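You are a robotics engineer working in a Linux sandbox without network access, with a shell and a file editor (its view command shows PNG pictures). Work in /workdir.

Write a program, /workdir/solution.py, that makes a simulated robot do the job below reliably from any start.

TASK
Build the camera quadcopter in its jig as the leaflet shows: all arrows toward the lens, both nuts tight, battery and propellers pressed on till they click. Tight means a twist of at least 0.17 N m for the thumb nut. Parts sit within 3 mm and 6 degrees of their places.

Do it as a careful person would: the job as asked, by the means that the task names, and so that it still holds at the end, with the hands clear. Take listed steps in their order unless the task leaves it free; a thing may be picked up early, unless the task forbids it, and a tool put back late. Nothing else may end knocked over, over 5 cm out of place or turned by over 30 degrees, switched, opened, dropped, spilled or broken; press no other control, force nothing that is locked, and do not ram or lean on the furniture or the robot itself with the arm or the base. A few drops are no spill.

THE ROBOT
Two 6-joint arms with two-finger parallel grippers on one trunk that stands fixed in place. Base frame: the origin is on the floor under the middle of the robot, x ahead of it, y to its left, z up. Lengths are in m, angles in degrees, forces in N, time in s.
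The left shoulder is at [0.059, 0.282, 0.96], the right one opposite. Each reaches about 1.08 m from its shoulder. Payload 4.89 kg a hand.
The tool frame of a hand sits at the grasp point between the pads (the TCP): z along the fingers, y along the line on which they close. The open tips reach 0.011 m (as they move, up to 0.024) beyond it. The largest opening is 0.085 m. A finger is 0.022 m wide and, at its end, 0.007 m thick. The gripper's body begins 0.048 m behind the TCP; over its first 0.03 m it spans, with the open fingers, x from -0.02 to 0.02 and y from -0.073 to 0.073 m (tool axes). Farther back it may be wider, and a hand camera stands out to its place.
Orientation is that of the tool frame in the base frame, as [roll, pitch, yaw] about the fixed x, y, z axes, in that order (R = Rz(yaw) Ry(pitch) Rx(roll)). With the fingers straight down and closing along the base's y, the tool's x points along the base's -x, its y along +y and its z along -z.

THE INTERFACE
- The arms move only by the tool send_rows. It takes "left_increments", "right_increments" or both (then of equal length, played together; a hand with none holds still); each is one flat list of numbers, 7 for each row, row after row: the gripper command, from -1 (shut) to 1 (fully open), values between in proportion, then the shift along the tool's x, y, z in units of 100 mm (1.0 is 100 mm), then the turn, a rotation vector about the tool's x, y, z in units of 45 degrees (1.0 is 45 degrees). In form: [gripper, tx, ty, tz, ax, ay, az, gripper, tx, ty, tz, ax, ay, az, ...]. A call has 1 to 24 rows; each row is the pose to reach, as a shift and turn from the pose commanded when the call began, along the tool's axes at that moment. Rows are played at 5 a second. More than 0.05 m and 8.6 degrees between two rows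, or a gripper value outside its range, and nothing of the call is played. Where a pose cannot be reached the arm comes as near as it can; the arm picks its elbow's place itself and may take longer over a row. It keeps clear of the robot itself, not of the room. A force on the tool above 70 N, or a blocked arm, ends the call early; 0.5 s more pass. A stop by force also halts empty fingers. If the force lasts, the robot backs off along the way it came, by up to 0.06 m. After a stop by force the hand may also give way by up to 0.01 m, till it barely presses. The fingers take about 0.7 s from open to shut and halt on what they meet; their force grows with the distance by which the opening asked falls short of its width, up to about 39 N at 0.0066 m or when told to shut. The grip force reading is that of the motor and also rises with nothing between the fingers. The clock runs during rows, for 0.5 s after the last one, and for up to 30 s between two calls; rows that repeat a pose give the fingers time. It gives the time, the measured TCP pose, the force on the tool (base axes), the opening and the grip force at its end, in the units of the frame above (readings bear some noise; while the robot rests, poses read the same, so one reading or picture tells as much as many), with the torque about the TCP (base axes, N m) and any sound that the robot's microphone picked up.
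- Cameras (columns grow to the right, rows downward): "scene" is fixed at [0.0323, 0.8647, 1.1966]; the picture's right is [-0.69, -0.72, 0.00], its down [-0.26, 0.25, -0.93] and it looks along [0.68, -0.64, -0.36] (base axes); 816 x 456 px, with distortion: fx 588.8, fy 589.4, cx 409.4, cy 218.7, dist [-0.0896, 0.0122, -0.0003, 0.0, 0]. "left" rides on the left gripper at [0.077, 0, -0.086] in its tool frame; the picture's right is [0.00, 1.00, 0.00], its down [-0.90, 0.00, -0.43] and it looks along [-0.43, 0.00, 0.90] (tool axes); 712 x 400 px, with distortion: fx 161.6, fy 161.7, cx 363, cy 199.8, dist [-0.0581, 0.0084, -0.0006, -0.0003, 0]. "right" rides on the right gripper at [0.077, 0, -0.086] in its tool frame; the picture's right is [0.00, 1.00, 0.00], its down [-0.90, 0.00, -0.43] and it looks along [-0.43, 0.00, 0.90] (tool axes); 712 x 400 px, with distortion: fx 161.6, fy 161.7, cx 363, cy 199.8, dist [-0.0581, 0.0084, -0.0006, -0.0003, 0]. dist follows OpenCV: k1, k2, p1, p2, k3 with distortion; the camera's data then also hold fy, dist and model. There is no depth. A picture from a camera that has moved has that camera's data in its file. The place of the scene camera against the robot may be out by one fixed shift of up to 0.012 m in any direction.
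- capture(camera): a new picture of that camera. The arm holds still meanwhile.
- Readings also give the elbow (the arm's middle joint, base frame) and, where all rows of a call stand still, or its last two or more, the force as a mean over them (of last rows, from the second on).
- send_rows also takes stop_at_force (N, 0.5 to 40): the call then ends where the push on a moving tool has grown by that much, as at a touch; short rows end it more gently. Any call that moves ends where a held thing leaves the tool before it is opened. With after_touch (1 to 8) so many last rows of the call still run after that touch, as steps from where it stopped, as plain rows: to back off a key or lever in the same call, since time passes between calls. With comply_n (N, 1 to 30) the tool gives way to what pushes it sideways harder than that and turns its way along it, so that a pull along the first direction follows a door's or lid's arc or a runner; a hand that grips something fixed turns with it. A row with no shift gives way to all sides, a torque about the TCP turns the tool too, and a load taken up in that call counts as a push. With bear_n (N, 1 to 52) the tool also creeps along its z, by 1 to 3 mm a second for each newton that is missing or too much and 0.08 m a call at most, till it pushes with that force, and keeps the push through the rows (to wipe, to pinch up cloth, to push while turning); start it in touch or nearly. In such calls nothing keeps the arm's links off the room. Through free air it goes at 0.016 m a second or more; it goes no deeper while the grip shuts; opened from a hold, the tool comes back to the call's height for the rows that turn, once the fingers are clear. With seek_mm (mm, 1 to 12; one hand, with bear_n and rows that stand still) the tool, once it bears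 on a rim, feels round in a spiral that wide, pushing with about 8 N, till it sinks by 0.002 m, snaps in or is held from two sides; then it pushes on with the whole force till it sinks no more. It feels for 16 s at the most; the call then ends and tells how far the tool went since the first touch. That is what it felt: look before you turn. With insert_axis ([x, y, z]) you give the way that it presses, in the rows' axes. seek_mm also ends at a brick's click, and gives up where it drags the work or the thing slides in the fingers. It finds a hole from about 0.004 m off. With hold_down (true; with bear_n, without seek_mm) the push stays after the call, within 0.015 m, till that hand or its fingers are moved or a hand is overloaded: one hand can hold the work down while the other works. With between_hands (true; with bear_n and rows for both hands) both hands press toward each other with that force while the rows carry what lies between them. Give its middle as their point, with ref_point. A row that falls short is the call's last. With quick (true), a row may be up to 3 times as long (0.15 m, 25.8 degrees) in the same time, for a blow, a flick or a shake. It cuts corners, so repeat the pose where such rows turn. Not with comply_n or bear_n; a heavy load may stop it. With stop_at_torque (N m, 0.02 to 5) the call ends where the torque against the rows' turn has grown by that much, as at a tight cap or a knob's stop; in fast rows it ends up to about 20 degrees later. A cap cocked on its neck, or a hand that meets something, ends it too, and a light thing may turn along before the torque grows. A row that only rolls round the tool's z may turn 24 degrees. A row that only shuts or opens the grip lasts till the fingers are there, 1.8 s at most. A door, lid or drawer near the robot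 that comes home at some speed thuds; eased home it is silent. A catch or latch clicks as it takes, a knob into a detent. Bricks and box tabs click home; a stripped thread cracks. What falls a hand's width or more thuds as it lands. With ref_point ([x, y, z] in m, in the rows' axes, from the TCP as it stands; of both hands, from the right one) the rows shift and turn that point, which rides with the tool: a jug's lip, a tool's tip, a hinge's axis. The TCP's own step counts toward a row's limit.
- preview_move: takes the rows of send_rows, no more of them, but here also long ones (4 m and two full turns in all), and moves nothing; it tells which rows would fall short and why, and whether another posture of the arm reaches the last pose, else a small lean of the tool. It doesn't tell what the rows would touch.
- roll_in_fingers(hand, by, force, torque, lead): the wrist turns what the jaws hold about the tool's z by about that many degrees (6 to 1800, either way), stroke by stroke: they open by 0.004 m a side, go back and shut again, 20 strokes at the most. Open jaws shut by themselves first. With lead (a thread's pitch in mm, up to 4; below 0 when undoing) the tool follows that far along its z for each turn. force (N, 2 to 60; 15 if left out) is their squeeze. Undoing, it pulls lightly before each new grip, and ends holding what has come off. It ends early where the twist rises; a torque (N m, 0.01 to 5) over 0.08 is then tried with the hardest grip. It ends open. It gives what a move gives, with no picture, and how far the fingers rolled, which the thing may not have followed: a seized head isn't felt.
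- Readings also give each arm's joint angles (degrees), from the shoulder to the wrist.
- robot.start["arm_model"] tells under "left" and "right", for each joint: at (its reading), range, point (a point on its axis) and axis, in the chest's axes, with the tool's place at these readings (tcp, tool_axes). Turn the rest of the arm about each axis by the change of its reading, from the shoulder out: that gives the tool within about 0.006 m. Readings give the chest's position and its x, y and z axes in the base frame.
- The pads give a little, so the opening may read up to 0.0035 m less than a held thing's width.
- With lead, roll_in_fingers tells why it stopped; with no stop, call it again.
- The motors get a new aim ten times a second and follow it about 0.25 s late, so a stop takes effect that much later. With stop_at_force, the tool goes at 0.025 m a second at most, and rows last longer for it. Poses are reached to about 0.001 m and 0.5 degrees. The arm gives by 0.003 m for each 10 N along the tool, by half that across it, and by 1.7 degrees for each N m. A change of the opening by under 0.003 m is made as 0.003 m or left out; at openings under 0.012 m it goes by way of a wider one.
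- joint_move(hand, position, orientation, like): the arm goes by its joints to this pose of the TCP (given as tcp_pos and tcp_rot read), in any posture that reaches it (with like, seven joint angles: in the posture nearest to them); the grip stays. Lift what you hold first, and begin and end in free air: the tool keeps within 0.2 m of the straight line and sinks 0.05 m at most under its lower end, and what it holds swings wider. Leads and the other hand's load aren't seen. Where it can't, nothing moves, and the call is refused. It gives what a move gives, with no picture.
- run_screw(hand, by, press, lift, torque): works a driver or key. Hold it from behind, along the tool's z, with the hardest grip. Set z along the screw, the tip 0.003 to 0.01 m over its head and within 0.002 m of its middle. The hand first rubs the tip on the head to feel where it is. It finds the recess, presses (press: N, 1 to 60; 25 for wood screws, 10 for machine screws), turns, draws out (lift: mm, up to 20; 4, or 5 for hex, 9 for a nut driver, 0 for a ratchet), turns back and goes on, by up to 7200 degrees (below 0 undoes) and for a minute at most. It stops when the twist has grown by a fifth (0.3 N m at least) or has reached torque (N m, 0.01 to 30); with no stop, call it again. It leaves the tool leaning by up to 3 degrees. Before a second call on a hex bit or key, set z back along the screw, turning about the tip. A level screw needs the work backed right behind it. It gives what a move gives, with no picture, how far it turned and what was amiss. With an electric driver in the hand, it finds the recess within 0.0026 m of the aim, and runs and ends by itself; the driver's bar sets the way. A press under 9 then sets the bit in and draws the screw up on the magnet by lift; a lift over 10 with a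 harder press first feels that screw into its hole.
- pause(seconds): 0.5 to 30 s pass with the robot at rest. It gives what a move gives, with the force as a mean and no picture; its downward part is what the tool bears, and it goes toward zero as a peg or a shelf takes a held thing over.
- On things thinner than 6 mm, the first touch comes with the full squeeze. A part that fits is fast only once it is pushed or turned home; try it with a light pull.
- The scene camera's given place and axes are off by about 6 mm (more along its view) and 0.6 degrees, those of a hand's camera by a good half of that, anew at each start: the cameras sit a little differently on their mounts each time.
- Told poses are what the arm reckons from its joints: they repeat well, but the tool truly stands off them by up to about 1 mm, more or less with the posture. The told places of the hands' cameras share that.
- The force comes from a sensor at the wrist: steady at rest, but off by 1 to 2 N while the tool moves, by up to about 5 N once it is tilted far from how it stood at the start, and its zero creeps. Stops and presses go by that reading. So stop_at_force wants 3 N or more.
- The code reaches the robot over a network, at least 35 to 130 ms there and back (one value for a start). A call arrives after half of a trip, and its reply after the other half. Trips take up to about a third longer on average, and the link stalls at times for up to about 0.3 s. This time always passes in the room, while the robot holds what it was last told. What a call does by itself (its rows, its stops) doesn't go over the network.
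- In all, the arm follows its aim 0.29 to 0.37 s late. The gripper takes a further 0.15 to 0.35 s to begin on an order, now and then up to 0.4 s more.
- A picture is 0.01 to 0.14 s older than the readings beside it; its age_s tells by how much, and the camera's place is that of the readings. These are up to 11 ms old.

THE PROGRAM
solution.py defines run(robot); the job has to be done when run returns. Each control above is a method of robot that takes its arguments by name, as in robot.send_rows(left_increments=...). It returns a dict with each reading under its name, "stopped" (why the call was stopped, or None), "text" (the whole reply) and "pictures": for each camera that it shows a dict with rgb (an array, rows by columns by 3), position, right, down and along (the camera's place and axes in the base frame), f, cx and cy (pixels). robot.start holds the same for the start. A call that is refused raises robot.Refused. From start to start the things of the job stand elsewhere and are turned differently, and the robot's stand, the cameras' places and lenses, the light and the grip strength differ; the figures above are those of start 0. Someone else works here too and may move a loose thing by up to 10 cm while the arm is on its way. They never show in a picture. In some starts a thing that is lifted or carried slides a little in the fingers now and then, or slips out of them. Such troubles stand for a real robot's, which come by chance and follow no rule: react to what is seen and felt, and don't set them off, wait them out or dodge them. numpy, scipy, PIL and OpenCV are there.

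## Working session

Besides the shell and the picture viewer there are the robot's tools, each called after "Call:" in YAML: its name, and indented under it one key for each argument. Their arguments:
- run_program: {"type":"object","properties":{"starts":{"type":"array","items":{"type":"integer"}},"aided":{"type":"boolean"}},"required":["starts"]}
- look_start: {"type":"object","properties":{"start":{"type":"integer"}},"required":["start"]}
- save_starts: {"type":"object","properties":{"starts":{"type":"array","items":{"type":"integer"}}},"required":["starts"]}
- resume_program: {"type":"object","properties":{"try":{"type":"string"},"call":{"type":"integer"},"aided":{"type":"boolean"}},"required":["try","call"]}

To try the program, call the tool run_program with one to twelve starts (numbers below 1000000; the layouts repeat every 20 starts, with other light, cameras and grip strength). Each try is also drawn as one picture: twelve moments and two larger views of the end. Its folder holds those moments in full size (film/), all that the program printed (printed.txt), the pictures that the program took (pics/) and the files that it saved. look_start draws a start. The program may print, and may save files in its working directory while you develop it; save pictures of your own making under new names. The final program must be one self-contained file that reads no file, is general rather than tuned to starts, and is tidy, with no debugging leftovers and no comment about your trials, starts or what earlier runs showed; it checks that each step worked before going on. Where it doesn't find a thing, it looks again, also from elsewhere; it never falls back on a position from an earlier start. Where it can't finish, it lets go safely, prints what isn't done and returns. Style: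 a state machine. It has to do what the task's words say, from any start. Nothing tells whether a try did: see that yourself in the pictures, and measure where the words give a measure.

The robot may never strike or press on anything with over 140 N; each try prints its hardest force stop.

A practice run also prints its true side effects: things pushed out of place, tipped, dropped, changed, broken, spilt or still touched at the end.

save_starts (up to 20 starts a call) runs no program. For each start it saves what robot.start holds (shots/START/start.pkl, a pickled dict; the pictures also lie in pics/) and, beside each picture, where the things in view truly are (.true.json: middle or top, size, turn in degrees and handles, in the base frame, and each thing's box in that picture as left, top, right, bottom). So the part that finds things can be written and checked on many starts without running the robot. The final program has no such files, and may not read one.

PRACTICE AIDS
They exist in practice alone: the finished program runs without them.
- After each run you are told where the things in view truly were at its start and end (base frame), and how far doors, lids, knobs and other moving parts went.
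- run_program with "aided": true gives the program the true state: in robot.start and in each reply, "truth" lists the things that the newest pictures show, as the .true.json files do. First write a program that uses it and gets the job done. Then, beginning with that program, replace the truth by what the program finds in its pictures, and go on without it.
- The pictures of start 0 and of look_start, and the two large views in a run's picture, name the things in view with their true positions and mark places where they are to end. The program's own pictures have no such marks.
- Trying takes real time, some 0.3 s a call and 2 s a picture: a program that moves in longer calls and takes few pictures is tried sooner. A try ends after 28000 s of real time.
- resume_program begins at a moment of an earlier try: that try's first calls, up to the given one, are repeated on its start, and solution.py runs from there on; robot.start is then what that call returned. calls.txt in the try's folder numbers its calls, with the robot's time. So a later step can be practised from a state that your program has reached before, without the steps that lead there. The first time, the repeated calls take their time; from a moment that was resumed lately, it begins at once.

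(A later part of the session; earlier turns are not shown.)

```bash
cd /workdir/dev/src; cat a_geometry.py b_solids.py c_hand_shape.py
```

```text
import copy
import functools
import itertools

import cv2
import numpy as np
from scipy import ndimage
from scipy.spatial import ConvexHull, cKDTree
from scipy.spatial.transform import Rotation

MM = 0.001
X, Y, Z = np.eye(3)


# ---------------------------------------------------------------- geometry

def unit(v):
    v = np.asarray(v, float)
    return v / np.maximum(np.linalg.norm(v, axis=-1, keepdims=True), 1e-12)


def cross(a, b):
    return a[..., [1, 2, 0]] * b[..., [2, 0, 1]] - a[..., [2, 0, 1]] * b[..., [1, 2, 0]]


def turn(axis, degrees):
    return Rotation.from_rotvec(unit(axis) * np.radians(degrees)).as_matrix()


def rotvec(rotation):
    return Rotation.from_matrix(rotation).as_rotvec()


def frame(rotation=None, origin=(0, 0, 0)):
    pose = np.eye(4)
    if rotation is not None:
        pose[:3, :3] = rotation
    pose[:3, 3] = origin
    return pose


def inverse(pose):
    return frame(pose[:3, :3].T, -pose[:3, :3].T @ pose[:3, 3])


def apply(pose, points):
    return np.asarray(points) @ pose[:3, :3].T + pose[:3, 3]


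def shifted(pose, by):
    return frame(pose[:3, :3], pose[:3, 3] + by)


def nudged(pose, step):
    """The pose after a shift (step[:3]) and a turn about its own origin (step[3:])."""
    return frame(Rotation.from_rotvec(step[3:]).as_matrix() @ pose[:3, :3], pose[:3, 3] + step[:3])


def difference(pose, start):
    """The step that nudges start into pose."""
    return np.r_[pose[:3, 3] - start[:3, 3], rotvec(pose[:3, :3] @ start[:3, :3].T)]


def angle_between(a, b):
    return float(np.degrees(np.arccos(np.clip(unit(a) @ unit(b), -1, 1))))


def align(a, b):
    """The smallest rotation that takes direction a to direction b."""
    axis = np.cross(unit(a), unit(b))
    if np.linalg.norm(axis) < 1e-9:
        axis = np.cross(a, X if abs(unit(a)[0]) < 0.9 else Y)
    return turn(axis, angle_between(a, b))


def heading(pose):
    return float(np.degrees(np.arctan2(pose[1, 0], pose[0, 0])))


def tilt(pose):
    return angle_between(pose[:3, 2], Z)


def wrap(degrees):
    return (degrees + 180) % 360 - 180
from a_geometry import *  # DEV


# ---------------------------------------------------------------- solids that models are made of

class Solid:
    """A convex piece of a model, with the edges that a picture can show of it."""

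    def __init__(self, vertices, colour, side_colour=None, axis=Z, bevel=0.0):
        self.vertices, self.colour, self.axis, self.bevel = vertices, colour, axis, bevel
        self.side_colour = side_colour or colour
        planes = ConvexHull(vertices).equations
        self.planes = planes[np.unique(np.round(planes * [1e3, 1e3, 1e3, 1e6]), axis=0, return_index=True)[1]]
        self.face_kind = np.rint(self.planes[:, :3] @ axis).astype(int)
        self.low, self.high = vertices.min(0), vertices.max(0)
        self.centre = (self.low + self.high) / 2
        self.radius = np.linalg.norm(vertices - self.centre, axis=1).max()
        self.rims = np.zeros((0, 12))
        self.wall = None
        self.is_mark, self.is_pin = False, colour == "metal" and np.median(self.high - self.low) < 8 * MM

    def moved(self, pose):
        rotation = pose[:3, :3]
        solid = Solid(apply(pose, self.vertices), self.colour, self.side_colour, rotation @ self.axis, self.bevel)
        solid.rims = (self.rims.reshape(-1, 3) @ rotation.T).reshape(-1, 12) + np.r_[pose[:3, 3], np.zeros(9)]
        solid.wall, solid.is_mark = self.wall and (*self.wall[:3], pose @ self.wall[3]), self.is_mark
        return solid

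    def hit(self, eye, rays):
        """Distance along each unit ray to this solid (inf where it misses), and the face met."""
        slope = rays @ self.planes[:, :3].T
        height = self.planes[:, :3] @ eye + self.planes[:, 3]
        slope[np.abs(slope) < 1e-12] = 1e-12
        crossing = -height / slope
        entry = np.where(slope < 0, crossing, -np.inf)
        face = entry.argmax(1)
        near = entry[np.arange(len(rays)), face]
        far = np.where(slope > 0, crossing, np.inf).min(1)
        return np.where((near < far) & (near > 0), near, np.inf), self.face_kind[face]

    def gap(self, points):
        """A lower bound of each point's distance from this solid, below zero inside it."""
        return (points @ self.planes[:, :3].T + self.planes[:, 3]).max(1)

    def edges(self, eye):
        """Rows of point, tangent and the two faces' normals: the rims and the wall's outline."""
        if self.wall is None:
            return self.rims
        outline, low, high, place = self.wall
        spot = apply(inverse(place), eye)[:2]
        ahead, spokes = outline.mean(0) - spot, outline - spot
        bearing = np.arctan2(ahead[0] * spokes[:, 1] - ahead[1] * spokes[:, 0], spokes @ ahead)
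        if np.ptp(bearing) > np.pi * 0.9:
            return self.rims
        count = max(1, int((high - low) / (1.2 * MM)))
        levels = low + (np.arange(count) + 0.5) / count * (high - low)
        points = np.array([[*outline[i], z] for i in (bearing.argmin(), bearing.argmax()) for z in levels])
        rows = np.zeros((len(points), 12))
        rows[:, :3], rows[:, 3:6] = apply(place, points), self.axis
        return np.vstack([self.rims, rows])


def spaced(outline, step):
    """Evenly spaced points along a closed outline, with the direction at each."""
    sides = np.roll(outline, -1, 0) - outline
    ends = np.cumsum(np.linalg.norm(sides, axis=1))
    count = max(12, int(ends[-1] / step))
    along = (np.arange(count) + 0.5) / count * ends[-1]
    index = np.searchsorted(ends, along)
    direction = unit(sides[index])
    return outline[index] + sides[index] - direction * (ends[index] - along)[:, None], direction


def prism(outline, low, high, colour, side_colour=None, edges="tbw", bevel=0.0, place=None, step=1.5):
    """An anticlockwise outline drawn up along z (mm). edges: t(op rim), b(ottom rim), w(all)."""
    outline, low, high = np.asarray(outline, float) * MM, low * MM, high * MM
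    place = np.eye(4) if place is None else place
    coarse = cv2.approxPolyDP((outline / MM).astype(np.float32), 0.12, True)[:, 0].astype(float) * MM
    corners = np.array([[x, y, z] for x, y in coarse for z in (low, high)])
    solid = Solid(apply(place, corners), colour, side_colour, place[:3, 2], bevel * MM)
    points, direction = spaced(outline, step * MM)
    for letter, level, up in (("t", high, 1), ("b", low, -1)):
        if letter in edges:
            rows = np.zeros((len(points), 4, 3))
            rows[:, 0, :2], rows[:, 0, 2], rows[:, 1, :2] = points, level, direction
            rows[:, 2, :2], rows[:, 3, 2] = direction[:, ::-1] * [1, -1], up
            rows = rows @ place[:3, :3].T
            rows[:, 0] += place[:3, 3]
            solid.rims = np.vstack([solid.rims, rows.reshape(-1, 12)])
    if "w" in edges:
        solid.wall = outline, low, high, place
    return solid


def circle(x, y, radius):
    angles = np.linspace(0, 2 * np.pi, 48, endpoint=False)
    return np.c_[x + radius * np.cos(angles), y + radius * np.sin(angles)]


def oblong(x0, x1, y0, y1, corner=0.0):
    (x0, x1), (y0, y1) = sorted((x0, x1)), sorted((y0, y1))
    centres = [(x1 - corner, y1 - corner), (x0 + corner, y1 - corner),
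               (x0 + corner, y0 + corner), (x1 - corner, y0 + corner)]
    sweep = np.linspace(0, np.pi / 2, 6 if corner else 1)
    return np.array([[x + corner * np.cos(a), y + corner * np.sin(a)]
                     for i, (x, y) in enumerate(centres) for a in sweep + i * np.pi / 2])


def mark(outline, level, colour, facing=1, edges=True, place=None):
    """Something flat on a face: print, or the mouth of a hole."""
    low, high = sorted((level, level + 0.03 * facing))
    solid = prism(outline, low, high, colour, edges="tb"[facing < 0] if edges else "", place=place, step=0.9)
    solid.is_mark = True
    return solid


def arrow(tail, neck, tip, stem, head, level):
    return [mark(oblong(tail, neck + 0.3, -stem, stem), level, "white"),
            mark([(neck, -head), (tip, 0), (neck, head)], level, "white")]


def lump(points, colour):
    return Solid(np.asarray(points, float) * MM, colour)


class Model:
    """A rigid thing, made of convex solids."""

    def __init__(self, solids):
        self.solids = solids
        self.bulk = [s for s in solids if not s.is_mark]
        self.vertices = np.vstack([s.vertices for s in self.bulk])
        self.centres = np.array([s.centre for s in solids])
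        self.radii = np.array([s.radius for s in solids])
        self.centre = (self.vertices.min(0) + self.vertices.max(0)) / 2
        self.radius = np.linalg.norm(self.vertices - self.centre, axis=1).max()
        self.core = np.vstack([s.centre + share * (s.vertices[::1 + len(s.vertices) // 9] - s.centre)
                               for s in self.bulk for share in (0.25, 0.65)])
        self.two_tone = np.array([s.is_mark or s.colour != s.side_colour for s in solids])
        self.palette = np.array([[s.colour, s.side_colour, s.colour] for s in solids] + [[""] * 3])

    def cast(self, eye, rays):
        """For unit rays in the model's frame: distance, solid (-1: none) and kind of face met first."""
        depth = np.full(len(rays), np.inf)
        which, face = np.full(len(rays), -1), np.zeros(len(rays), int)
        offsets = self.centres - eye
        close = (offsets ** 2).sum(1) - (rays @ offsets.T) ** 2 < self.radii ** 2
        for i in np.flatnonzero(close.any(0)):
            rows = np.flatnonzero(close[:, i])
            distance, kind = self.solids[i].hit(eye, rays[rows])
            nearer = distance < depth[rows]
            rows = rows[nearer]
            depth[rows], which[rows], face[rows] = distance[nearer], i, kind[nearer]
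        return depth, which, face

    def colours(self, which, face):
        return self.palette[which, face + 1]

    def edges(self, eye):
        """All edge rows as seen from the eye, and the solid that each belongs to."""
        rows = [s.edges(eye) for s in self.solids]
        return np.vstack(rows), np.repeat(np.arange(len(rows)), [len(r) for r in rows])

    def gap(self, points):
        """A lower bound of each point's distance from the model, its thin pins aside."""
        return np.min([s.gap(points) for s in self.bulk if not s.is_pin], axis=0)

    def nearest(self, points, enough):
        """The least gap between the model and any of the points, counted up to enough."""
        least = enough
        for solid in self.bulk if len(points) else ():
            close = points[((points > solid.low - max(least, 0)) & (points < solid.high + max(least, 0))).all(1)]
            least = min(least, solid.gap(close).min(initial=least))
        return least

    def skin(self):
        """Points all over the model's surface."""
        step = max(2 * MM, self.radius / 45)
        points = []
        for solid in self.bulk:
            for a, b, c in solid.vertices[ConvexHull(solid.vertices).simplices]:
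                count = int(np.linalg.norm([b - a, c - b, a - c], axis=1).max() / step * 1.5) + 1
                i, j = np.triu_indices(count + 1)
                points.append(a + np.outer(i, b - a) / count + np.outer(count - j, c - a) / count)
        points = np.vstack(points)
        return points[np.unique(np.round(points / step), axis=0, return_index=True)[1]]

    def patches(self):
        """For each colour that the model shows, some points of its surface that have it."""
        chance, points, colours = np.random.default_rng(0), [], []
        for eye in self.centre + unit(chance.normal(size=(40, 3))):
            rays = unit(chance.uniform(self.vertices.min(0), self.vertices.max(0), (400, 3)) - eye)
            depth, which, face = self.cast(eye, rays)
            points.append(eye + rays[which >= 0] * depth[which >= 0, None])
            colours.append(self.colours(which, face)[which >= 0])
        points, colours = np.vstack(points), np.concatenate(colours)
        counts = {colour: np.sum(colours == colour) ** 0.7 for colour in sorted(set(colours) - {"metal", "hole"})}
        return {colour: chance.choice(points[colours == colour], 1 + int(90 * count / sum(counts.values())))
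                for colour, count in counts.items()}

    def facets(self):
        """The hull's facets, each as its normal over its distance from the centre of mass, and the one it topples to."""
        middle = np.average([s.centre for s in self.bulk], 0, [ConvexHull(s.vertices).volume for s in self.bulk])
        planes = ConvexHull(self.vertices - middle).equations
        poles = planes[:, :3] / -planes[:, 3:]
        onto = (poles @ poles.T).argmax(1)
        for _ in range(6):
            onto = onto[onto]
        return poles, poles[onto], middle

    def settled(self, downs):
        """For directions that point down as the model is let go on a table: those that do once it has come to rest."""
        poles, ends, _ = self.facets
        return unit(ends[(downs @ poles.T).argmax(-1)])

    def stature(self, downs):
        """How high the centre of mass stands over a table with these directions pointing down."""
        return (downs @ (self.vertices - self.facets[2]).T).max(-1)
from b_solids import *  # DEV


# ---------------------------------------------------------------- the shape of a hand

FULL_OPENING = 85 * MM
DOWN = np.diag([-1.0, 1.0, -1.0])
CAMERA = frame(turn(Y, -25.5) @ turn(Z, 90), (77 * MM, 0, -86 * MM))


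def tip_reach(opening):
    """How far the fingertips stand beyond the TCP at this opening."""
    return (11 + 57 * (np.sqrt(1 - ((opening / MM / 2 - 5.1) / 57) ** 2) - 0.755)) * MM


@functools.lru_cache(maxsize=None)
def hand_shape(millimetres):
    """The gripper and its camera in the tool frame, at an opening in whole millimetres."""
    w, tip = millimetres / 2, tip_reach(millimetres * MM) / MM
    swing = np.radians(46) * (1 - millimetres / 85)
    crank = np.array([30.6 + 32 * np.cos(swing - 0.13), -83.5 + 32 * np.sin(swing - 0.13)])
    sections = [(11.2, [(w, tip), (w + 7.5, tip), (w + 8.5, tip - 18), (w + 8.5, tip - 38), (w, tip - 38)]),
                (8.5, [(w + 7, tip - 9), (w + 12, tip - 13), (w + 15, tip - 40), (w + 7, tip - 40)]),
                (14, [(w + 1, tip - 39), (w + 13, tip - 37), (w + 30, tip - 45), (w + 32, tip - 54), (w + 1, tip - 50)]),
                (14, [(w + 32, tip - 49), (w + 10, tip - 49), crank + (8, 2), crank + (3, -8), (25, -90)]),
                (20, [(w + 1, tip - 41), (w + 12, tip - 39), (w + 15, tip - 46), (21, -80), (6, -80)])]
    solids = [lump([(x, side * y, z) for x in (-half, half) for y, z in outline], "hand")
              for side in (-1, 1) for half, outline in sections]
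    solids.append(lump([(x * i, y * j, z) for i in (-1, 1) for j in (-1, 1)
                        for x, y, z in ((20, 24, -48), (26, 34, -78), (38, 42, -105))], "hand"))
    return Model(solids)


WRIST = Model([prism(circle(0, 0, 45), -300, -100, "hand", edges=""),
               lump([(x, y, z) for x in (35, 98) for y in (-22, 22) for z in (-125, -80)], "hand")])
```

```bash
cd /workdir/dev/src; cat c_models.py d_edges.py
```

```text
from c_hand_shape import *  # DEV


# ---------------------------------------------------------------- the kit (mm; +x toward the lens, +z up)

CORNERS = [(1, 1), (-1, 1), (-1, -1), (1, -1)]
STUD, MOTOR = 44, 110


def pin(x, y, radius, low, high):
    return prism(circle(x, y, radius)[::6], low, high, "metal", edges="")


def jig_model():
    solids = [prism(oblong(-100, 100, -100, 100, 12.4), 0, 6, "grey", step=6),
              prism(oblong(-60, 84, -32.5, 32.5), 6, 14, "grey", edges=""),
              prism(oblong(-56, 80, -28.3, 28.3, 5), 14, 18, "dark", edges="t", step=3),
              *arrow(58.2, 65.6, 74, 2.55, 7.1, 18)]
    for side in (-1, 1):
        solids += [prism(oblong(x0, x1, 28.5 * side, 32.5 * side), 14, 21, "grey", edges="")
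                   for x0, x1 in ((51, 79), (-60, -48))]
        solids += [prism(oblong(12 + 68.3 * side, 12 + 72.3 * side, -21, 21), 14, 21, "grey", edges=""),
                   pin(STUD * side, 0, 3, 18, 72)]
    for i, j in CORNERS:
        solids.append(prism(circle(77.78 * i, 77.78 * j, 14), 6, 18, "white", step=2))
        solids += [pin(r * i * 0.7071, r * j * 0.7071, 2.3, 18, 27.5) for r in (20, 36)]
    return Model(solids)


def arm_model():
    return Model([prism(oblong(13.3, 100, -7.9, 7.9, 1.5), 0, 10.3, "dark", bevel=0.4),
                  prism(circle(MOTOR, 0, 15.5), 0, 10.3, "dark", bevel=0.4),
                  prism(circle(MOTOR, 0, 14.7), 10.3, 27.5, "dark", edges="tw"),
                  prism(oblong(52.4, 59.6, -8.45, 8.45), 9.7, 11.1, "white", edges="t", step=1),
                  mark(circle(20, 0, 2.55), 10.3, "hole"), mark(circle(36, 0, 2.55), 10.3, "hole"),
                  pin(MOTOR, 0, 13, 27.5, 29), pin(MOTOR, 0, 5, 29, 31), pin(MOTOR, 0, 2.5, 31, 44)])


def clamp_model():
    walls = [oblong(53, 79.1, 10.7, 13.3), oblong(53, 79.1, -13.3, -10.7),
             oblong(53, 55.6, -13.3, 13.3), oblong(76.5, 79.1, -13.3, 13.3)]
    return Model([prism(oblong(-56, 80, -28.1, 28.1, 6.5), 0, 3, "grey", "metal", edges="t", step=2),
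                  *[mark(circle(STUD * side, 0, 3.15), 3, "hole") for side in (-1, 1)],
                  *[prism(wall, 3, 11.2, "blue", bevel=0.5) for wall in walls],
                  *[pin(15.25 * i, 15.25 * j, 1.65, 3, 24) for i, j in CORNERS]])


def board_model(colour):
    return Model([prism(oblong(-20.1, 20.1, -20.1, 20.1, 3.5), 0, 9.3, colour, bevel=0.3),
                  *[mark(circle(15.25 * i, 15.25 * j, 1.85), 9.3, "hole") for i, j in CORNERS],
                  *arrow(-3.9, 3.7, 12.7, 2.8, 7.7, 9.3)])


def camera_model():
    lens = frame(turn(Y, 90), (0, 0, 13.7 * MM))
    return Model([prism(oblong(-9.75, 9.75, -9.8, 9.8, 1.2), 0, 22, "dark", bevel=1, step=1),
                  mark([(-2.9, -7), (2.7, -5.6), (2.7, 4.4), (0.5, 6.7), (-2.9, 6.7)], 22, "white"),
                  prism(circle(0, 0, 5), 9.75, 13.8, "dark", place=lens, edges="w"),
                  prism(circle(0, 0, 6.5), 13.8, 20.1, "dark", place=lens, bevel=0.5, step=1)])


def sleeve_model():
    return Model([prism(circle(0, 0, 6.35), 0, 26.3, "yellow", bevel=0.3, step=1),
                  mark(circle(0, 0, 3.15), 26.3, "hole"), mark(circle(0, 0, 3.15), 0, "hole", facing=-1)])


def nut_model():
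    return Model([prism(circle(0, 0, 12), 4, 14, "red", bevel=0.3, step=1), prism(circle(0, 0, 7), 0, 4, "red", edges="bw", step=1),
                  mark(circle(0, 0, 3.1), 14, "hole"), mark(circle(0, 0, 3.1), 0, "hole", facing=-1)])


def deck_model():
    solids = [prism(oblong(-56, 73.6, -18.2, 18.2, 6), 0, 3.2, "dark", step=2, bevel=0.3),
              *arrow(59.1, 64.4, 71.1, 2.1, 6, 3.2)]
    for side in (-1, 1):
        solids += [mark(circle(STUD * side, 0, 3.2), 3.2, "hole"),
                   prism(oblong(-17.6, 17.6, 15.2 * side, 18.3 * side), 3.2, 11.2, "blue", bevel=0.7),
                   prism(oblong(29.5 * side, 32.6 * side, -10.8, 10.8), 3.2, 7, "blue", bevel=0.7)]
    return Model(solids)


def battery_model():
    lettering = [mark(oblong(-22, 22, 12, 18), 14.6, "dark", edges=False, place=frame(turn(Z, yaw) @ turn(X, 90))) for yaw in (0, 180)]
    return Model([prism(oblong(-24.5, 24.5, -14.6, 14.6), 0, 22.7, "yellow", bevel=1), *lettering,
                  *[prism(oblong(24.5 * side, 28.2 * side, -14.6, 14.6), 0, 22.7, "dark", bevel=1) for side in (-1, 1)]])


def propeller_model(colour, hand):
    # Along a blade: the radius, then how far aside and how high its leading and its trailing edge lie.
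    stations = [(6.5, 3.3, 6.7, -2.6, 3.3), (12, 4.9, 7.1, -3.9, 3.2), (18, 7.2, 7.6, -5.8, 2.8), (25, 8.2, 7.6, -6.9, 2.5),
                (33, 7.6, 7.2, -6.5, 3), (41, 6.2, 6.4, -5.4, 3.7), (47, 4.4, 5.9, -4.1, 4.3), (51.3, 1, 5, -1, 5)]
    solids = [prism(circle(0, 0, 7), 0, 13, colour, step=1),
              mark(circle(0, 0, 2.55), 13, "hole"), mark(circle(0, 0, 2.55), 0, "hole", facing=-1)]
    for side in (-1, 1):
        chords = np.array([[(r * side, y1 * side * hand, z1), (r * side, y2 * side * hand, z2)]
                           for r, y1, z1, y2, z2 in stations])
        for inner, outer in itertools.pairwise(chords):
            piece = lump([point + lift * Z for point in (*inner, *outer) for lift in (-0.3, 0.3)], colour)
            piece.rims = np.array([np.r_[(a + (b - a) * share) * MM, unit(b - a), np.zeros(6)]
                                   for a, b in zip(inner, outer) for share in (1 / 6, 1 / 2, 5 / 6)])
            solids.append(piece)
    return Model(solids)


def rails(colour, edges):
    return [prism(oblong(x - 4.7, x + 4.7, -70, 70), 4, 13, colour, edges=edges) for x in (-40, 30)]


def tray_model(length, width, height, fittings):
    return Model([prism(oblong(-length, length, -width, width), 0, height, "pink", step=5, bevel=0.5), *fittings])


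RAILS = Model(rails("white", "t"))
JIG = jig_model()
LEAFLET = Model([lump([(x, y, z) for y in (-216, 216) for x, z in ((5, 0), (-85, 270), (-195, 0))], "white")])
UNSEEN = Model([lump([(x, y, z) for y in (-300, 300) for x, z in ((-140, 0), (-210, 270), (-400, 0))], "white")])


class Kind:
    """One sort of thing: how many there are, and which turns leave it, or only its outline, as it was."""

    def __init__(self, name, model, count=1, period=360, square=False, reversible=False):
        self.name, self.model, self.count, self.period = name, model, count, period
        self.spins = range(0, 360, period or 20)
        self.lookalikes = [frame(turn(Z, yaw)) for yaw in range(0, 360, 90 if square else 360)]
        self.ends = [np.eye(4)] + [frame(turn(X, 180), 2 * model.centre)] * reversible
        self.twins = [end @ frame(turn(Z, yaw)) for end in self.ends for yaw in self.spins]


class Thing:
    """A model at a pose."""

    def __init__(self, model, pose, kind=None):
        self.model, self.pose, self.kind = model, pose, kind
        self.quality, self.doubtful, self.placed = 1.0, False, (None, None)

    @property
    def centre(self):
        return apply(self.pose, self.model.centre)

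    @property
    def skin(self):
        if self.placed[0] is not self.pose:
            self.placed = self.pose, apply(self.pose, self.model.skin)
        return self.placed[1]

    def gap(self, points):
        return self.model.gap(apply(inverse(self.pose), points))


REST = Kind("plate rest", tray_model(74, 74, 4, rails("pink", "")), period=90)
TRAYS = [Kind("propeller board", tray_model(114, 33.7, 8, [pin(x, 0, 2.5, 8, 15) for x in (-84, -28, 28, 84)]), period=180), REST,
         Kind("hardware board", tray_model(44.7, 44.7, 8, [pin(28 * i, 28 * j, 2.5, 8, 15) for i, j in CORNERS]), period=90)]
ARM = Kind("motor arm", arm_model(), 4)
CLAMP = Kind("clamp plate", clamp_model())
DECK = Kind("top deck", deck_model())
BATTERY = Kind("battery", battery_model(), period=180)
SPEED = Kind("speed controller", board_model("red"), square=True)
FLIGHT = Kind("flight controller", board_model("purple"), square=True)
GREEN = Kind("green propeller", propeller_model("green", 1), 2, 180)
ORANGE = Kind("orange propeller", propeller_model("orange", -1), 2, 180)
NUT = Kind("thumb nut", nut_model(), 2, 0)
SLEEVE = Kind("spacer sleeve", sleeve_model(), 2, 0, reversible=True)
LENS = Kind("flight camera", camera_model(), square=True)
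PARTS = [ARM, CLAMP, DECK, BATTERY, SPEED, FLIGHT, GREEN, ORANGE, NUT, SLEEVE, LENS]
from c_hand_shape import *  # DEV


# ---------------------------------------------------------------- pictures, and edges in them

# Neighbouring edge points err together: all those of a fit count as this many measurements.
INDEPENDENT = 20

# A smoothed picture is kept in whole numbers, this many to a level of the camera's.
SHADES = 256

# For each colour, the mix of red, green and blue that falls on leaving a patch of it.
FADES = {"dark": (-1, -1, -1), "hole": (-1, -1, -1), "white": (1, 1, 1), "green": (-1.5, 2, -0.7),
         "orange": (1.5, -0.9, -1), "red": (1.2, -1.5, -0.4), "purple": (0.3, -1.5, 1.2), "blue": (-1.6, 0, 1.2),
         "yellow": (0.9, 0.5, -1.9), "pink": (1.2, -1.6, 0.6), "grey": (-1, 0, 1.2)}

# Each colour against the table top's, in logarithms: lightness and its spread; red less green, yellow less blue,
# and their spread along and across the line from the table's colour.
TINTS = {"table": (-0.1, 0.25, 0, 0, 0.045, 0.045), "grey": (-0.05, 0.25, -0.11, -0.22, 0.05, 0.04),
         "dark": (-1.2, 0.35, -0.07, -0.15, 0.11, 0.09), "white": (0.4, 0.15, -0.09, -0.15, 0.05, 0.05),
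         "pink": (-0.1, 0.3, 0.2, -0.1, 0.05, 0.05), "blue": (-0.7, 0.4, -0.45, -0.8, 0.2, 0.1),
         "purple": (-0.8, 0.4, 0.25, -0.7, 0.22, 0.11), "red": (-1.0, 0.4, 1.05, 0.53, 0.33, 0.14),
         "orange": (-0.5, 0.4, 0.5, 0.8, 0.25, 0.1), "yellow": (-0.4, 0.4, 0.12, 0.75, 0.25, 0.08),
         "green": (-0.6, 0.45, -0.7, 0.09, 0.22, 0.11)}
TINT_AXES = np.array([(1 / 3, 1 / 3, 1 / 3), (1, -1, 0), (0.5, 0.5, -1)])
TINT_LOW, TINT_STEP, TINT_SHAPE = np.array([-1.6, -1.0, -1.2]), np.array([0.1, 0.025, 0.025]), (24, 100, 100)


def tint_table():
    """For each colour, its chance at each cell of the space of tints."""
    light, red, yellow = (np.indices(TINT_SHAPE).reshape(3, -1).T * TINT_STEP + TINT_LOW).T
    likelihoods = np.empty((len(TINTS), len(light)), np.float32)
    for row, (level, spread, a, b, along, across) in zip(likelihoods, TINTS.values()):
        cos, sin = unit([a + 1e-9, b])
        distance = (((light - level) / spread) ** 2 + (((red - a) * cos + (yellow - b) * sin) / along) ** 2
                    + (((yellow - b) * cos - (red - a) * sin) / across) ** 2)
        row[:] = (1 + distance / 8) ** -6
    likelihoods /= likelihoods.sum(0) + 0.003
    chances = dict(zip(TINTS, likelihoods))
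    grey, dark, white = chances["grey"], chances["dark"], chances["white"]
    return dict(chances, grey=grey + 0.8 * white, dark=dark + 0.25 * grey, white=white + 0.3 * grey,
                yellow=chances["yellow"] + 0.7 * chances["orange"], laden=chances["pink"] + 0.7 * (dark + chances["blue"]),
                hole=1 / (1 + np.exp(4 * (light + 0.8))).astype(np.float32),
                metal=1 - chances["table"] - chances["pink"] - chances["green"])


CHANCES = tint_table()


class View:
    """One picture of a hand's camera, with the camera's pose and lens."""

    def __init__(self, picture, tool, mount):
        self.rgb = picture["rgb"]  # DEV
        self.smooth = cv2.GaussianBlur(np.asarray(picture["rgb"], np.uint16) * SHADES, (0, 0), 0.6)
        self.tool = tool
        self.focal = np.array([picture["f"], picture.get("fy", picture["f"])])
        self.middle = np.array([picture["cx"], picture["cy"]])
        self.lens = np.asarray(picture.get("dist", np.zeros(5)), float)
        self.size = np.array(self.smooth.shape[1::-1])
        self.screens, self.tints = [], None
        self.remount(mount)

    def remount(self, mount):
        self.mount, self.pose = mount, self.tool @ CAMERA @ mount
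        self.eye = self.pose[:3, 3]

    def aboard(self):
        """The same view, in the frame of the tool that took it."""
        view = copy.copy(self)
        view.tool, view.screens = np.eye(4), [(model, inverse(self.tool) @ pose) for model, pose in self.screens[:1]]
        view.remount(self.mount)
        return view

    def project(self, points):
        """Pixels of points in the base frame; far outside the picture for those behind the camera."""
        local = (points - self.eye) @ self.pose[:3, :3]
        depth = np.maximum(local[..., 2], 1e-4)
        x, y = np.clip(local[..., 0] / depth, -4, 4), np.clip(local[..., 1] / depth, -4, 4)
        k1, k2, p1, p2, k3 = self.lens
        r2 = x * x + y * y
        swell = 1 + r2 * (k1 + r2 * (k2 + r2 * k3))
        return np.stack([x * swell + 2 * p1 * x * y + p2 * (r2 + 2 * x * x),
                         y * swell + 2 * p2 * x * y + p1 * (r2 + 2 * y * y)], -1) * self.focal + self.middle

    def rays(self, pixels):
        matrix = np.array([[self.focal[0], 0, self.middle[0]], [0, self.focal[1], self.middle[1]], [0, 0, 1]])
        flat = cv2.undistortPointsIter(np.asarray(pixels, float).reshape(-1, 1, 2), matrix, self.lens,
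                                       None, None, (cv2.TERM_CRITERIA_COUNT, 20, 0))[:, 0]
        return unit(np.c_[flat, np.ones(len(flat))]) @ self.pose[:3, :3].T

    def balance(self, jig):
        """Tell each pixel's tint from the colour of the table round the jig."""
        spots = np.array([(x, y, 0) for x in np.arange(-0.15, 0.22, 0.015) for y in np.arange(-0.55, 0.55, 0.015)])
        spots = apply(jig, spots[np.abs(spots).max(1) > 0.11])
        spots = spots[self.open(self.project(spots))]
        nearest = spots[np.argsort(np.linalg.norm(spots - self.eye, axis=1))[:700]]
        tints = cv2.transform(cv2.log(self.smooth.astype(np.float32) / SHADES + 6), TINT_AXES)
        samples = sample(tints, self.project(nearest)[None])[0] if len(nearest) > 50 else tints[20:200:9, ::9].reshape(-1, 3)
        alike = np.linalg.norm(samples[:, None, 1:] - samples[::5, 1:], axis=2) < 0.035
        tints -= np.median(samples[alike[:, (alike.sum(0) * np.exp(6 * samples[::5, 2].clip(max=0.2))).argmax()]], axis=0)
        cells = np.clip(np.rint((tints - TINT_LOW) / TINT_STEP), 0, np.array(TINT_SHAPE) - 1).astype(np.int32)
        self.tints = (cells[..., 0] * TINT_SHAPE[1] + cells[..., 1]) * TINT_SHAPE[2] + cells[..., 2]
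        return self

    def tint_at(self, pixels):
        column, row = np.moveaxis(np.clip(np.rint(pixels), 0, self.size - 1).astype(int), -1, 0)
        return self.tints[row, column]

    def open(self, pixels):
        """Which pixels lie in the part of the picture that the fingers never cover."""
        return self.inside(pixels) & (pixels[..., 1] < self.middle[1] + 0.07 * self.focal[1])

    def inside(self, pixels, margin=0):
        return ((pixels >= margin) & (pixels <= self.size - 1 - margin)).all(-1)

    def hidden(self, points, screens=()):
        """Which points lie behind the hand itself or behind one of the (model, pose) screens."""
        offsets = points - self.eye
        distance = np.linalg.norm(offsets, axis=1)
        rays = offsets / distance[:, None]
        covered = np.zeros(len(points), bool)
        for model, pose in [*self.screens, *screens]:
            to_centre = apply(pose, model.centre) - self.eye
            rows = np.flatnonzero(to_centre @ to_centre - (rays @ to_centre) ** 2 < model.radius ** 2)
            if len(rows):
                depth = model.cast(apply(inverse(pose), self.eye), rays[rows] @ pose[:3, :3])[0]
                covered[rows] |= depth < distance[rows] - 0.7 * MM
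        return covered


def sample(image, pixels):
    """Bilinear samples of an image at an array (rows by columns by 2) of pixels."""
    return cv2.remap(image, pixels.astype(np.float32), None, cv2.INTER_LINEAR, borderMode=cv2.BORDER_REPLICATE)


class Outline:
    """The edges that a model at a pose should show in a view, as points with a way across each."""

    def __init__(self, view, model, pose, screens=(), stride=1):
        eye = apply(inverse(pose), view.eye)
        rows, owner = model.edges(eye)
        facing = ((rows[:, 6:].reshape(-1, 2, 3) * (eye - rows[:, None, :3])).sum(2) > 0).sum(1)
        shown = (facing == 1) | ((facing == 2) & model.two_tone[owner]) | ~rows[:, 6:].any(1)
        self.index = np.flatnonzero(shown)[::stride]
        points, tangent, wall, cap = rows[self.index].reshape(-1, 4, 3).transpose(1, 0, 2)
        owner = owner[self.index]
        across = unit(np.cross(points - eye, tangent))
        across *= np.where((across * (wall + cap)).sum(1) < 0, -1, 1)[:, None]
        shares = (across * wall).sum(1), (across * cap).sum(1)
        rounding = np.array([s.bevel for s in model.solids])[owner] * (shares[0] + shares[1] - 1)
        points = points - across * np.where((shares[0] > 0) & (shares[1] > 0), rounding, 0)[:, None]

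        pixels = view.project(apply(pose, points))
        along = view.project(apply(pose, points + tangent * MM * 0.1)) - pixels
        normal = unit(along[:, ::-1] * [1, -1])
        gain = ((view.project(apply(pose, points + across * MM * 0.1)) - pixels) * normal).sum(1) / (MM * 0.1)
        normal *= np.sign(gain)[:, None]
        gain = np.maximum(np.abs(gain), 1.0)

        probes = points + across * (np.array([-2.2, -0.9, 0.9, 2.2])[:, None] / gain)[..., None]
        depth, which, face = (a.reshape(4, -1) for a in model.cast(eye, unit(probes - eye).reshape(-1, 3)))
        colour = model.colours(which, face)
        flip = (which[1] != owner) | ((which[2] == owner) & (face[2] != 0))
        depth, which, face, colour = (np.where(flip, a[::-1], a) for a in (depth, which, face, colour))
        sign = np.where(flip, -1.0, 1.0)[:, None]
        distance = np.linalg.norm(points - eye, axis=1)
        keep = ((which[1] == owner) & (colour[1] != colour[2]) & np.isin(colour[1], list(FADES))
                & ((depth[2] > distance - 4 / gain) | (which[2] == owner)) & view.inside(pixels, 4))
        keep[keep] &= ~view.hidden(apply(pose, probes[0][keep]), screens)
        keep[keep] &= ~view.hidden(apply(pose, probes[3][keep]), screens)
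        lone = ((colour[0] == colour[1]) & (face[0] == face[1]) & (colour[3] == colour[2]) & (face[3] == face[2]))

        self.view, self.index = view, self.index[keep]
        self.points, self.pixels = apply(pose, points[keep]), pixels[keep]
        self.normal = (normal * sign)[keep]
        self.slope = (across * sign * gain[:, None])[keep] @ pose[:3, :3].T
        self.colour, self.beyond = colour[1][keep], colour[2][keep]
        self.trust = (np.where(lone, 1.0, 0.3) * np.minimum(1, np.linalg.norm(along, axis=1) * 10))[keep]
        self.offset = self.weight = np.zeros(len(self.points))

    def measure(self, reach):
        """Find each edge in the picture within reach pixels: sets offset (pixels) and weight."""
        if not len(self.points):
            return self
        steps = np.arange(-np.ceil(reach) - 2, np.ceil(reach) + 2.1, 0.5)
        spots = self.pixels[:, None] + self.normal[:, None] * steps[:, None]
        sideways = self.normal[:, None, ::-1] * [0.8, -0.8]
        profile = sum(sample(self.view.smooth, spots + k * sideways) / (3 * SHADES) for k in (-1, 0, 1))
        drop = profile[:, :-2] - profile[:, 2:]
        wide = profile[:, :-6] - profile[:, 6:]
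        drop, steps = drop[:, 2:-2], steps[3:-3]
        fade = unit([FADES[c] for c in self.colour])
        polarity = np.clip(np.einsum("nkc,nc->nk", unit(wide), fade) * 4 + 0.3, 0, 1)
        strength = np.linalg.norm(drop, axis=2)
        peaks = np.zeros(strength.shape, bool)
        peaks[:, 1:-1] = (strength[:, 1:-1] >= strength[:, :-2]) & (strength[:, 1:-1] >= strength[:, 2:])
        likeness = self.likeness(spots[:, :-6], spots[:, 6:])
        merit = np.sqrt(strength) * (0.25 + likeness) * polarity * peaks * np.exp(-0.5 * (steps / reach) ** 2)
        rows, best = np.arange(len(merit)), np.clip(merit.argmax(1), 1, len(steps) - 2)
        before, at, after = (strength[rows, best + k] for k in (-1, 0, 1))
        self.offset = steps[best] + 0.25 * np.clip((after - before) / np.maximum(2 * at - before - after, 1e-6), -1, 1)
        clarity = np.clip((at - 2.5) / 9, 0, 1) * polarity[rows, best] * (merit[rows, best] > 0)
        self.weight = self.trust * clarity * np.minimum(1, 0.4 + 1.5 * likeness[rows, best])
        return self

    def likeness(self, inner, outer):
        """How much more the inner pixels have each edge's colour than the outer ones."""
        likeness = np.full(inner.shape[:-1], 0.5)
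        for colour in set(self.colour) if self.view.tints is not None else ():
            rows = self.colour == colour
            inside, outside = (CHANCES[colour][self.view.tint_at(pixels[rows])] for pixels in (inner, outer))
            likeness[rows] = inside * (1 - outside)
        return likeness

    def jacobian(self, about):
        return np.c_[self.slope, np.cross(self.points - about, self.slope)]


def robust_step(jacobian, offset, weight, scale, stiffness, pull):
    """The step that best explains the offsets, outliers aside, against a prior."""
    step = np.zeros(jacobian.shape[1])
    for widen in (3, 2, 1.4, 1, 1):
        kept = weight / (1 + ((offset - jacobian @ step) / (scale * widen)) ** 2) ** 2
        information = (jacobian.T * kept) @ jacobian + stiffness
        step = np.linalg.solve(information, jacobian.T @ (kept * offset) + stiffness @ pull)
    return step


def fit(model, pose, views, reaches, spread, screens=(), stride=1):
    """The pose at which the model's edges lie on those in the views, and the outlines last measured.

    spread holds how far the pose may stray from the one given, in metres and in degrees (each one figure, or three).
    """
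    stiffness = np.diag(0.1 / np.r_[np.ones(3) * spread[0], np.radians(np.ones(3) * spread[1])] ** 2)
    prior, middle = pose, frame(origin=model.centre)
    for reach in reaches:
        outlines = [Outline(view, model, pose, screens, stride).measure(reach) for view in views]
        about = apply(pose, model.centre)
        jacobian = np.vstack([o.jacobian(about) for o in outlines])
        offset, weight = np.concatenate([o.offset for o in outlines]), np.concatenate([o.weight for o in outlines])
        step = robust_step(jacobian, offset, weight * INDEPENDENT / max(INDEPENDENT, weight.sum()),
                           max(0.35, reach / 4), stiffness, difference(prior @ middle, pose @ middle))
        pose = nudged(pose @ middle, step) @ inverse(middle)
        for outline in outlines:
            outline.offset = outline.offset - outline.jacobian(about) @ step
    return pose, outlines


def support(outlines, within=0.7):
    """The share of the expected edges that the pictures show where they should be."""
    met = sum((np.minimum(o.weight * 2, o.trust) * np.exp(-(o.offset / within) ** 2)).sum() for o in outlines)
    return met / (sum(o.trust.sum() for o in outlines) + 5)
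RECORD, TAG, LOG = [], [], []  # DEV
def note(*words): LOG.append(" ".join(str(np.round(w, 2)) if isinstance(w, (float, np.ndarray, np.floating)) else str(w) for w in words))  # DEV
def show(views, model, pose, screens=()): SHOWN.extend((view.number, list(TAG), (o := Outline(view, model, pose, screens).measure(2)).pixels, o.normal, o.offset, o.weight) for view in views)  # DEV
SHOWN, CALLS = [], [0]  # DEV
def mmdeg(step): return np.r_[step[:3] / MM, np.degrees(step[3:])]  # DEV
```

```bash
cd /workdir; head -30 runs/020_start131/log.txt | cut -c1-260; cat dev/t_survey.py
```

```text
== survey t=0 call=0 cpu=1
calibrated right [779.63 -49.25 739.36] [ 1.55 -1.03 -0.67 -0.12  0.05 -0.01] 0.65
lag [1.23 1.35 0.36] [ 0.  -0.3 -0.1] [-0.2  0.8 -0.3]
   > 37 send_rows {'stop_at_force': 3} stopped in row 10 (right hand): F
touch right [-0.13 -0.05 -0.02] [0.1 0.3 1.4] 22.4
felt right [779.62 -49.25 739.36] [ 1.55 -1.05 -0.67 -0.12  0.05 -0.02] 0.65
lag [ 1.6 -0.9 -0.1] [ 0.07 -0.07  0.26] [-0.2  1.  -0.1]
lag [0.32 0.32 1.76] [-0.21 -0.24  0.18] [0.1 0.3 0.1]
calibrated left [779.9  -49.99 739.89] [ 1.65  3.88  0.05 -0.13  0.09  0.09] 0.64
   > 72 send_rows {'stop_at_force': 3} stopped in row 15 (left hand): F
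touch left [ 0.8  -0.51 -0.15] [-0.1  0.5  0.6] 22.4
felt left [779.91 -49.99 739.76] [ 1.64  3.82  0.16 -0.13  0.09  0.09] 0.64
lag [ 2.19  3.25 -0.6 ] [-0.14 -0.01 -0.46] [0.1 0.1 0.1]
lag [ 1.99  3.05 -0.7 ] [-0.21 -0.08 -0.46] [ 0.5 -0.3 -0.2]
rummage spacer sleeve [(2.69, 0.67, 281, 74), (2.68, 0.68, 281, 73), (2.67, 0.67, 281, 75), (2.67, 0.67, 281, 75)]
found [('mot', 0.77), ('mot', 0.77), ('mot', 0.69), ('mot', 0.68), ('cla', 0.71), ('top', 0.72), ('bat', 0.61), ('spe', 0.72), ('fli', 0.8), ('gre', 0.83), ('gre', 0.77), ('ora', 0.83), ('ora', 0.77), ('thu', 0.79), ('thu', 0.74), ('spa', 0.83), ('fli', 0.71),
== choose t=169 call=93 cpu=61
CHECKPOINT 93 seated 0
== examine t=169 call=93 cpu=61
rummage spacer sleeve [(2.69, 0.68, 277, 72), (2.68, 0.69, 275, 72), (2.68, 0.69, 275, 73), (2.67, 0.68, 276, 72)]
examined spacer sleeve [ 764.74 -156.8   749.38] 71.93 0.68 5
== choose t=192 call=103 cpu=66
CHECKPOINT 103 seated 0
choose motor arm fit left 2.69 0 [0.66 0.39 0.76] [ 0.72 -0.11  0.78] tilts [0. 0. 0. 0.]
== inspect t=192 call=103 cpu=67
lag [ 0.19  2.25 -0.14] [ 0.22 -0.    0.17] [-0.4  0.4  0.1]
lag [ 0.29  2.05 -0.24] [ 0.22 -0.    0.17] [-0.2  0.7  0.2]
remeasure motor arm 2 [0.68] [ 0.5   0.19 -0.    0.   -0.   -0.02] 0.0
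grounded 0.0
== choose t=213 call=110 cpu=67
"""replay the survey of a run: t_survey.py RUN [n pictures]"""
import sys,resource; sys.path[:0]=['/workdir/dev']
from common import *
from j_look import *
from fake import Fake
cv2.setNumThreads(1)
def replay(run,n=None,verbose=True):
    d=glob.glob(f'/workdir/runs/{run}*/')[0]; R=pickle.load(open(d+'log.pkl','rb'))
    ck=pickle.load(open(min(glob.glob(d+'ck*.pkl'),key=lambda f:int(f.split('ck')[-1][:-4])),'rb')); J=ck['jig']
    R=[c for c in R[2:n or 30] if c['tag'][0]=='survey']; V=[]
    for c in R:
        mount,bias,_=ck['hands'][c['side']=='right']; c['tool']=shifted(c['tool'],bias); v=mkview(c,mount).balance(J); v.c=v.rgb=None; V.append(v)
    del R
    w=World([Hand(Fake(0,[]),x) for x in('left','right')]); L=Lookout(w,Planner(w)); w.jig=Thing(JIG,J); w.fixtures=[Thing(UNSEEN,J)]
    def lr(hand,spot): print('  look_round',(spot*1000).round(),[k.name for k in PARTS if L.missing(k)],flush=True)
    L.look_round=lr; L.map_table(V); L.scan_table(V,True)
    return V,w,ck
if __name__=='__main__':
    for run in sys.argv[1:]:
        t=time.time(); V,w,ck=replay(run)
        err=[min([np.linalg.norm(apply(T,t.model.centre)-t.centre) for n,T,q in ck['loose'] if n==t.kind.name]) for t in w.loose]
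        print(run,len(V),len(w.loose),'maxerr %.1f'%(max(err)/MM),'minq %.2f'%min(t.quality for t in w.loose),'%.0fs'%(time.time()-t),flush=True); del V,w
```

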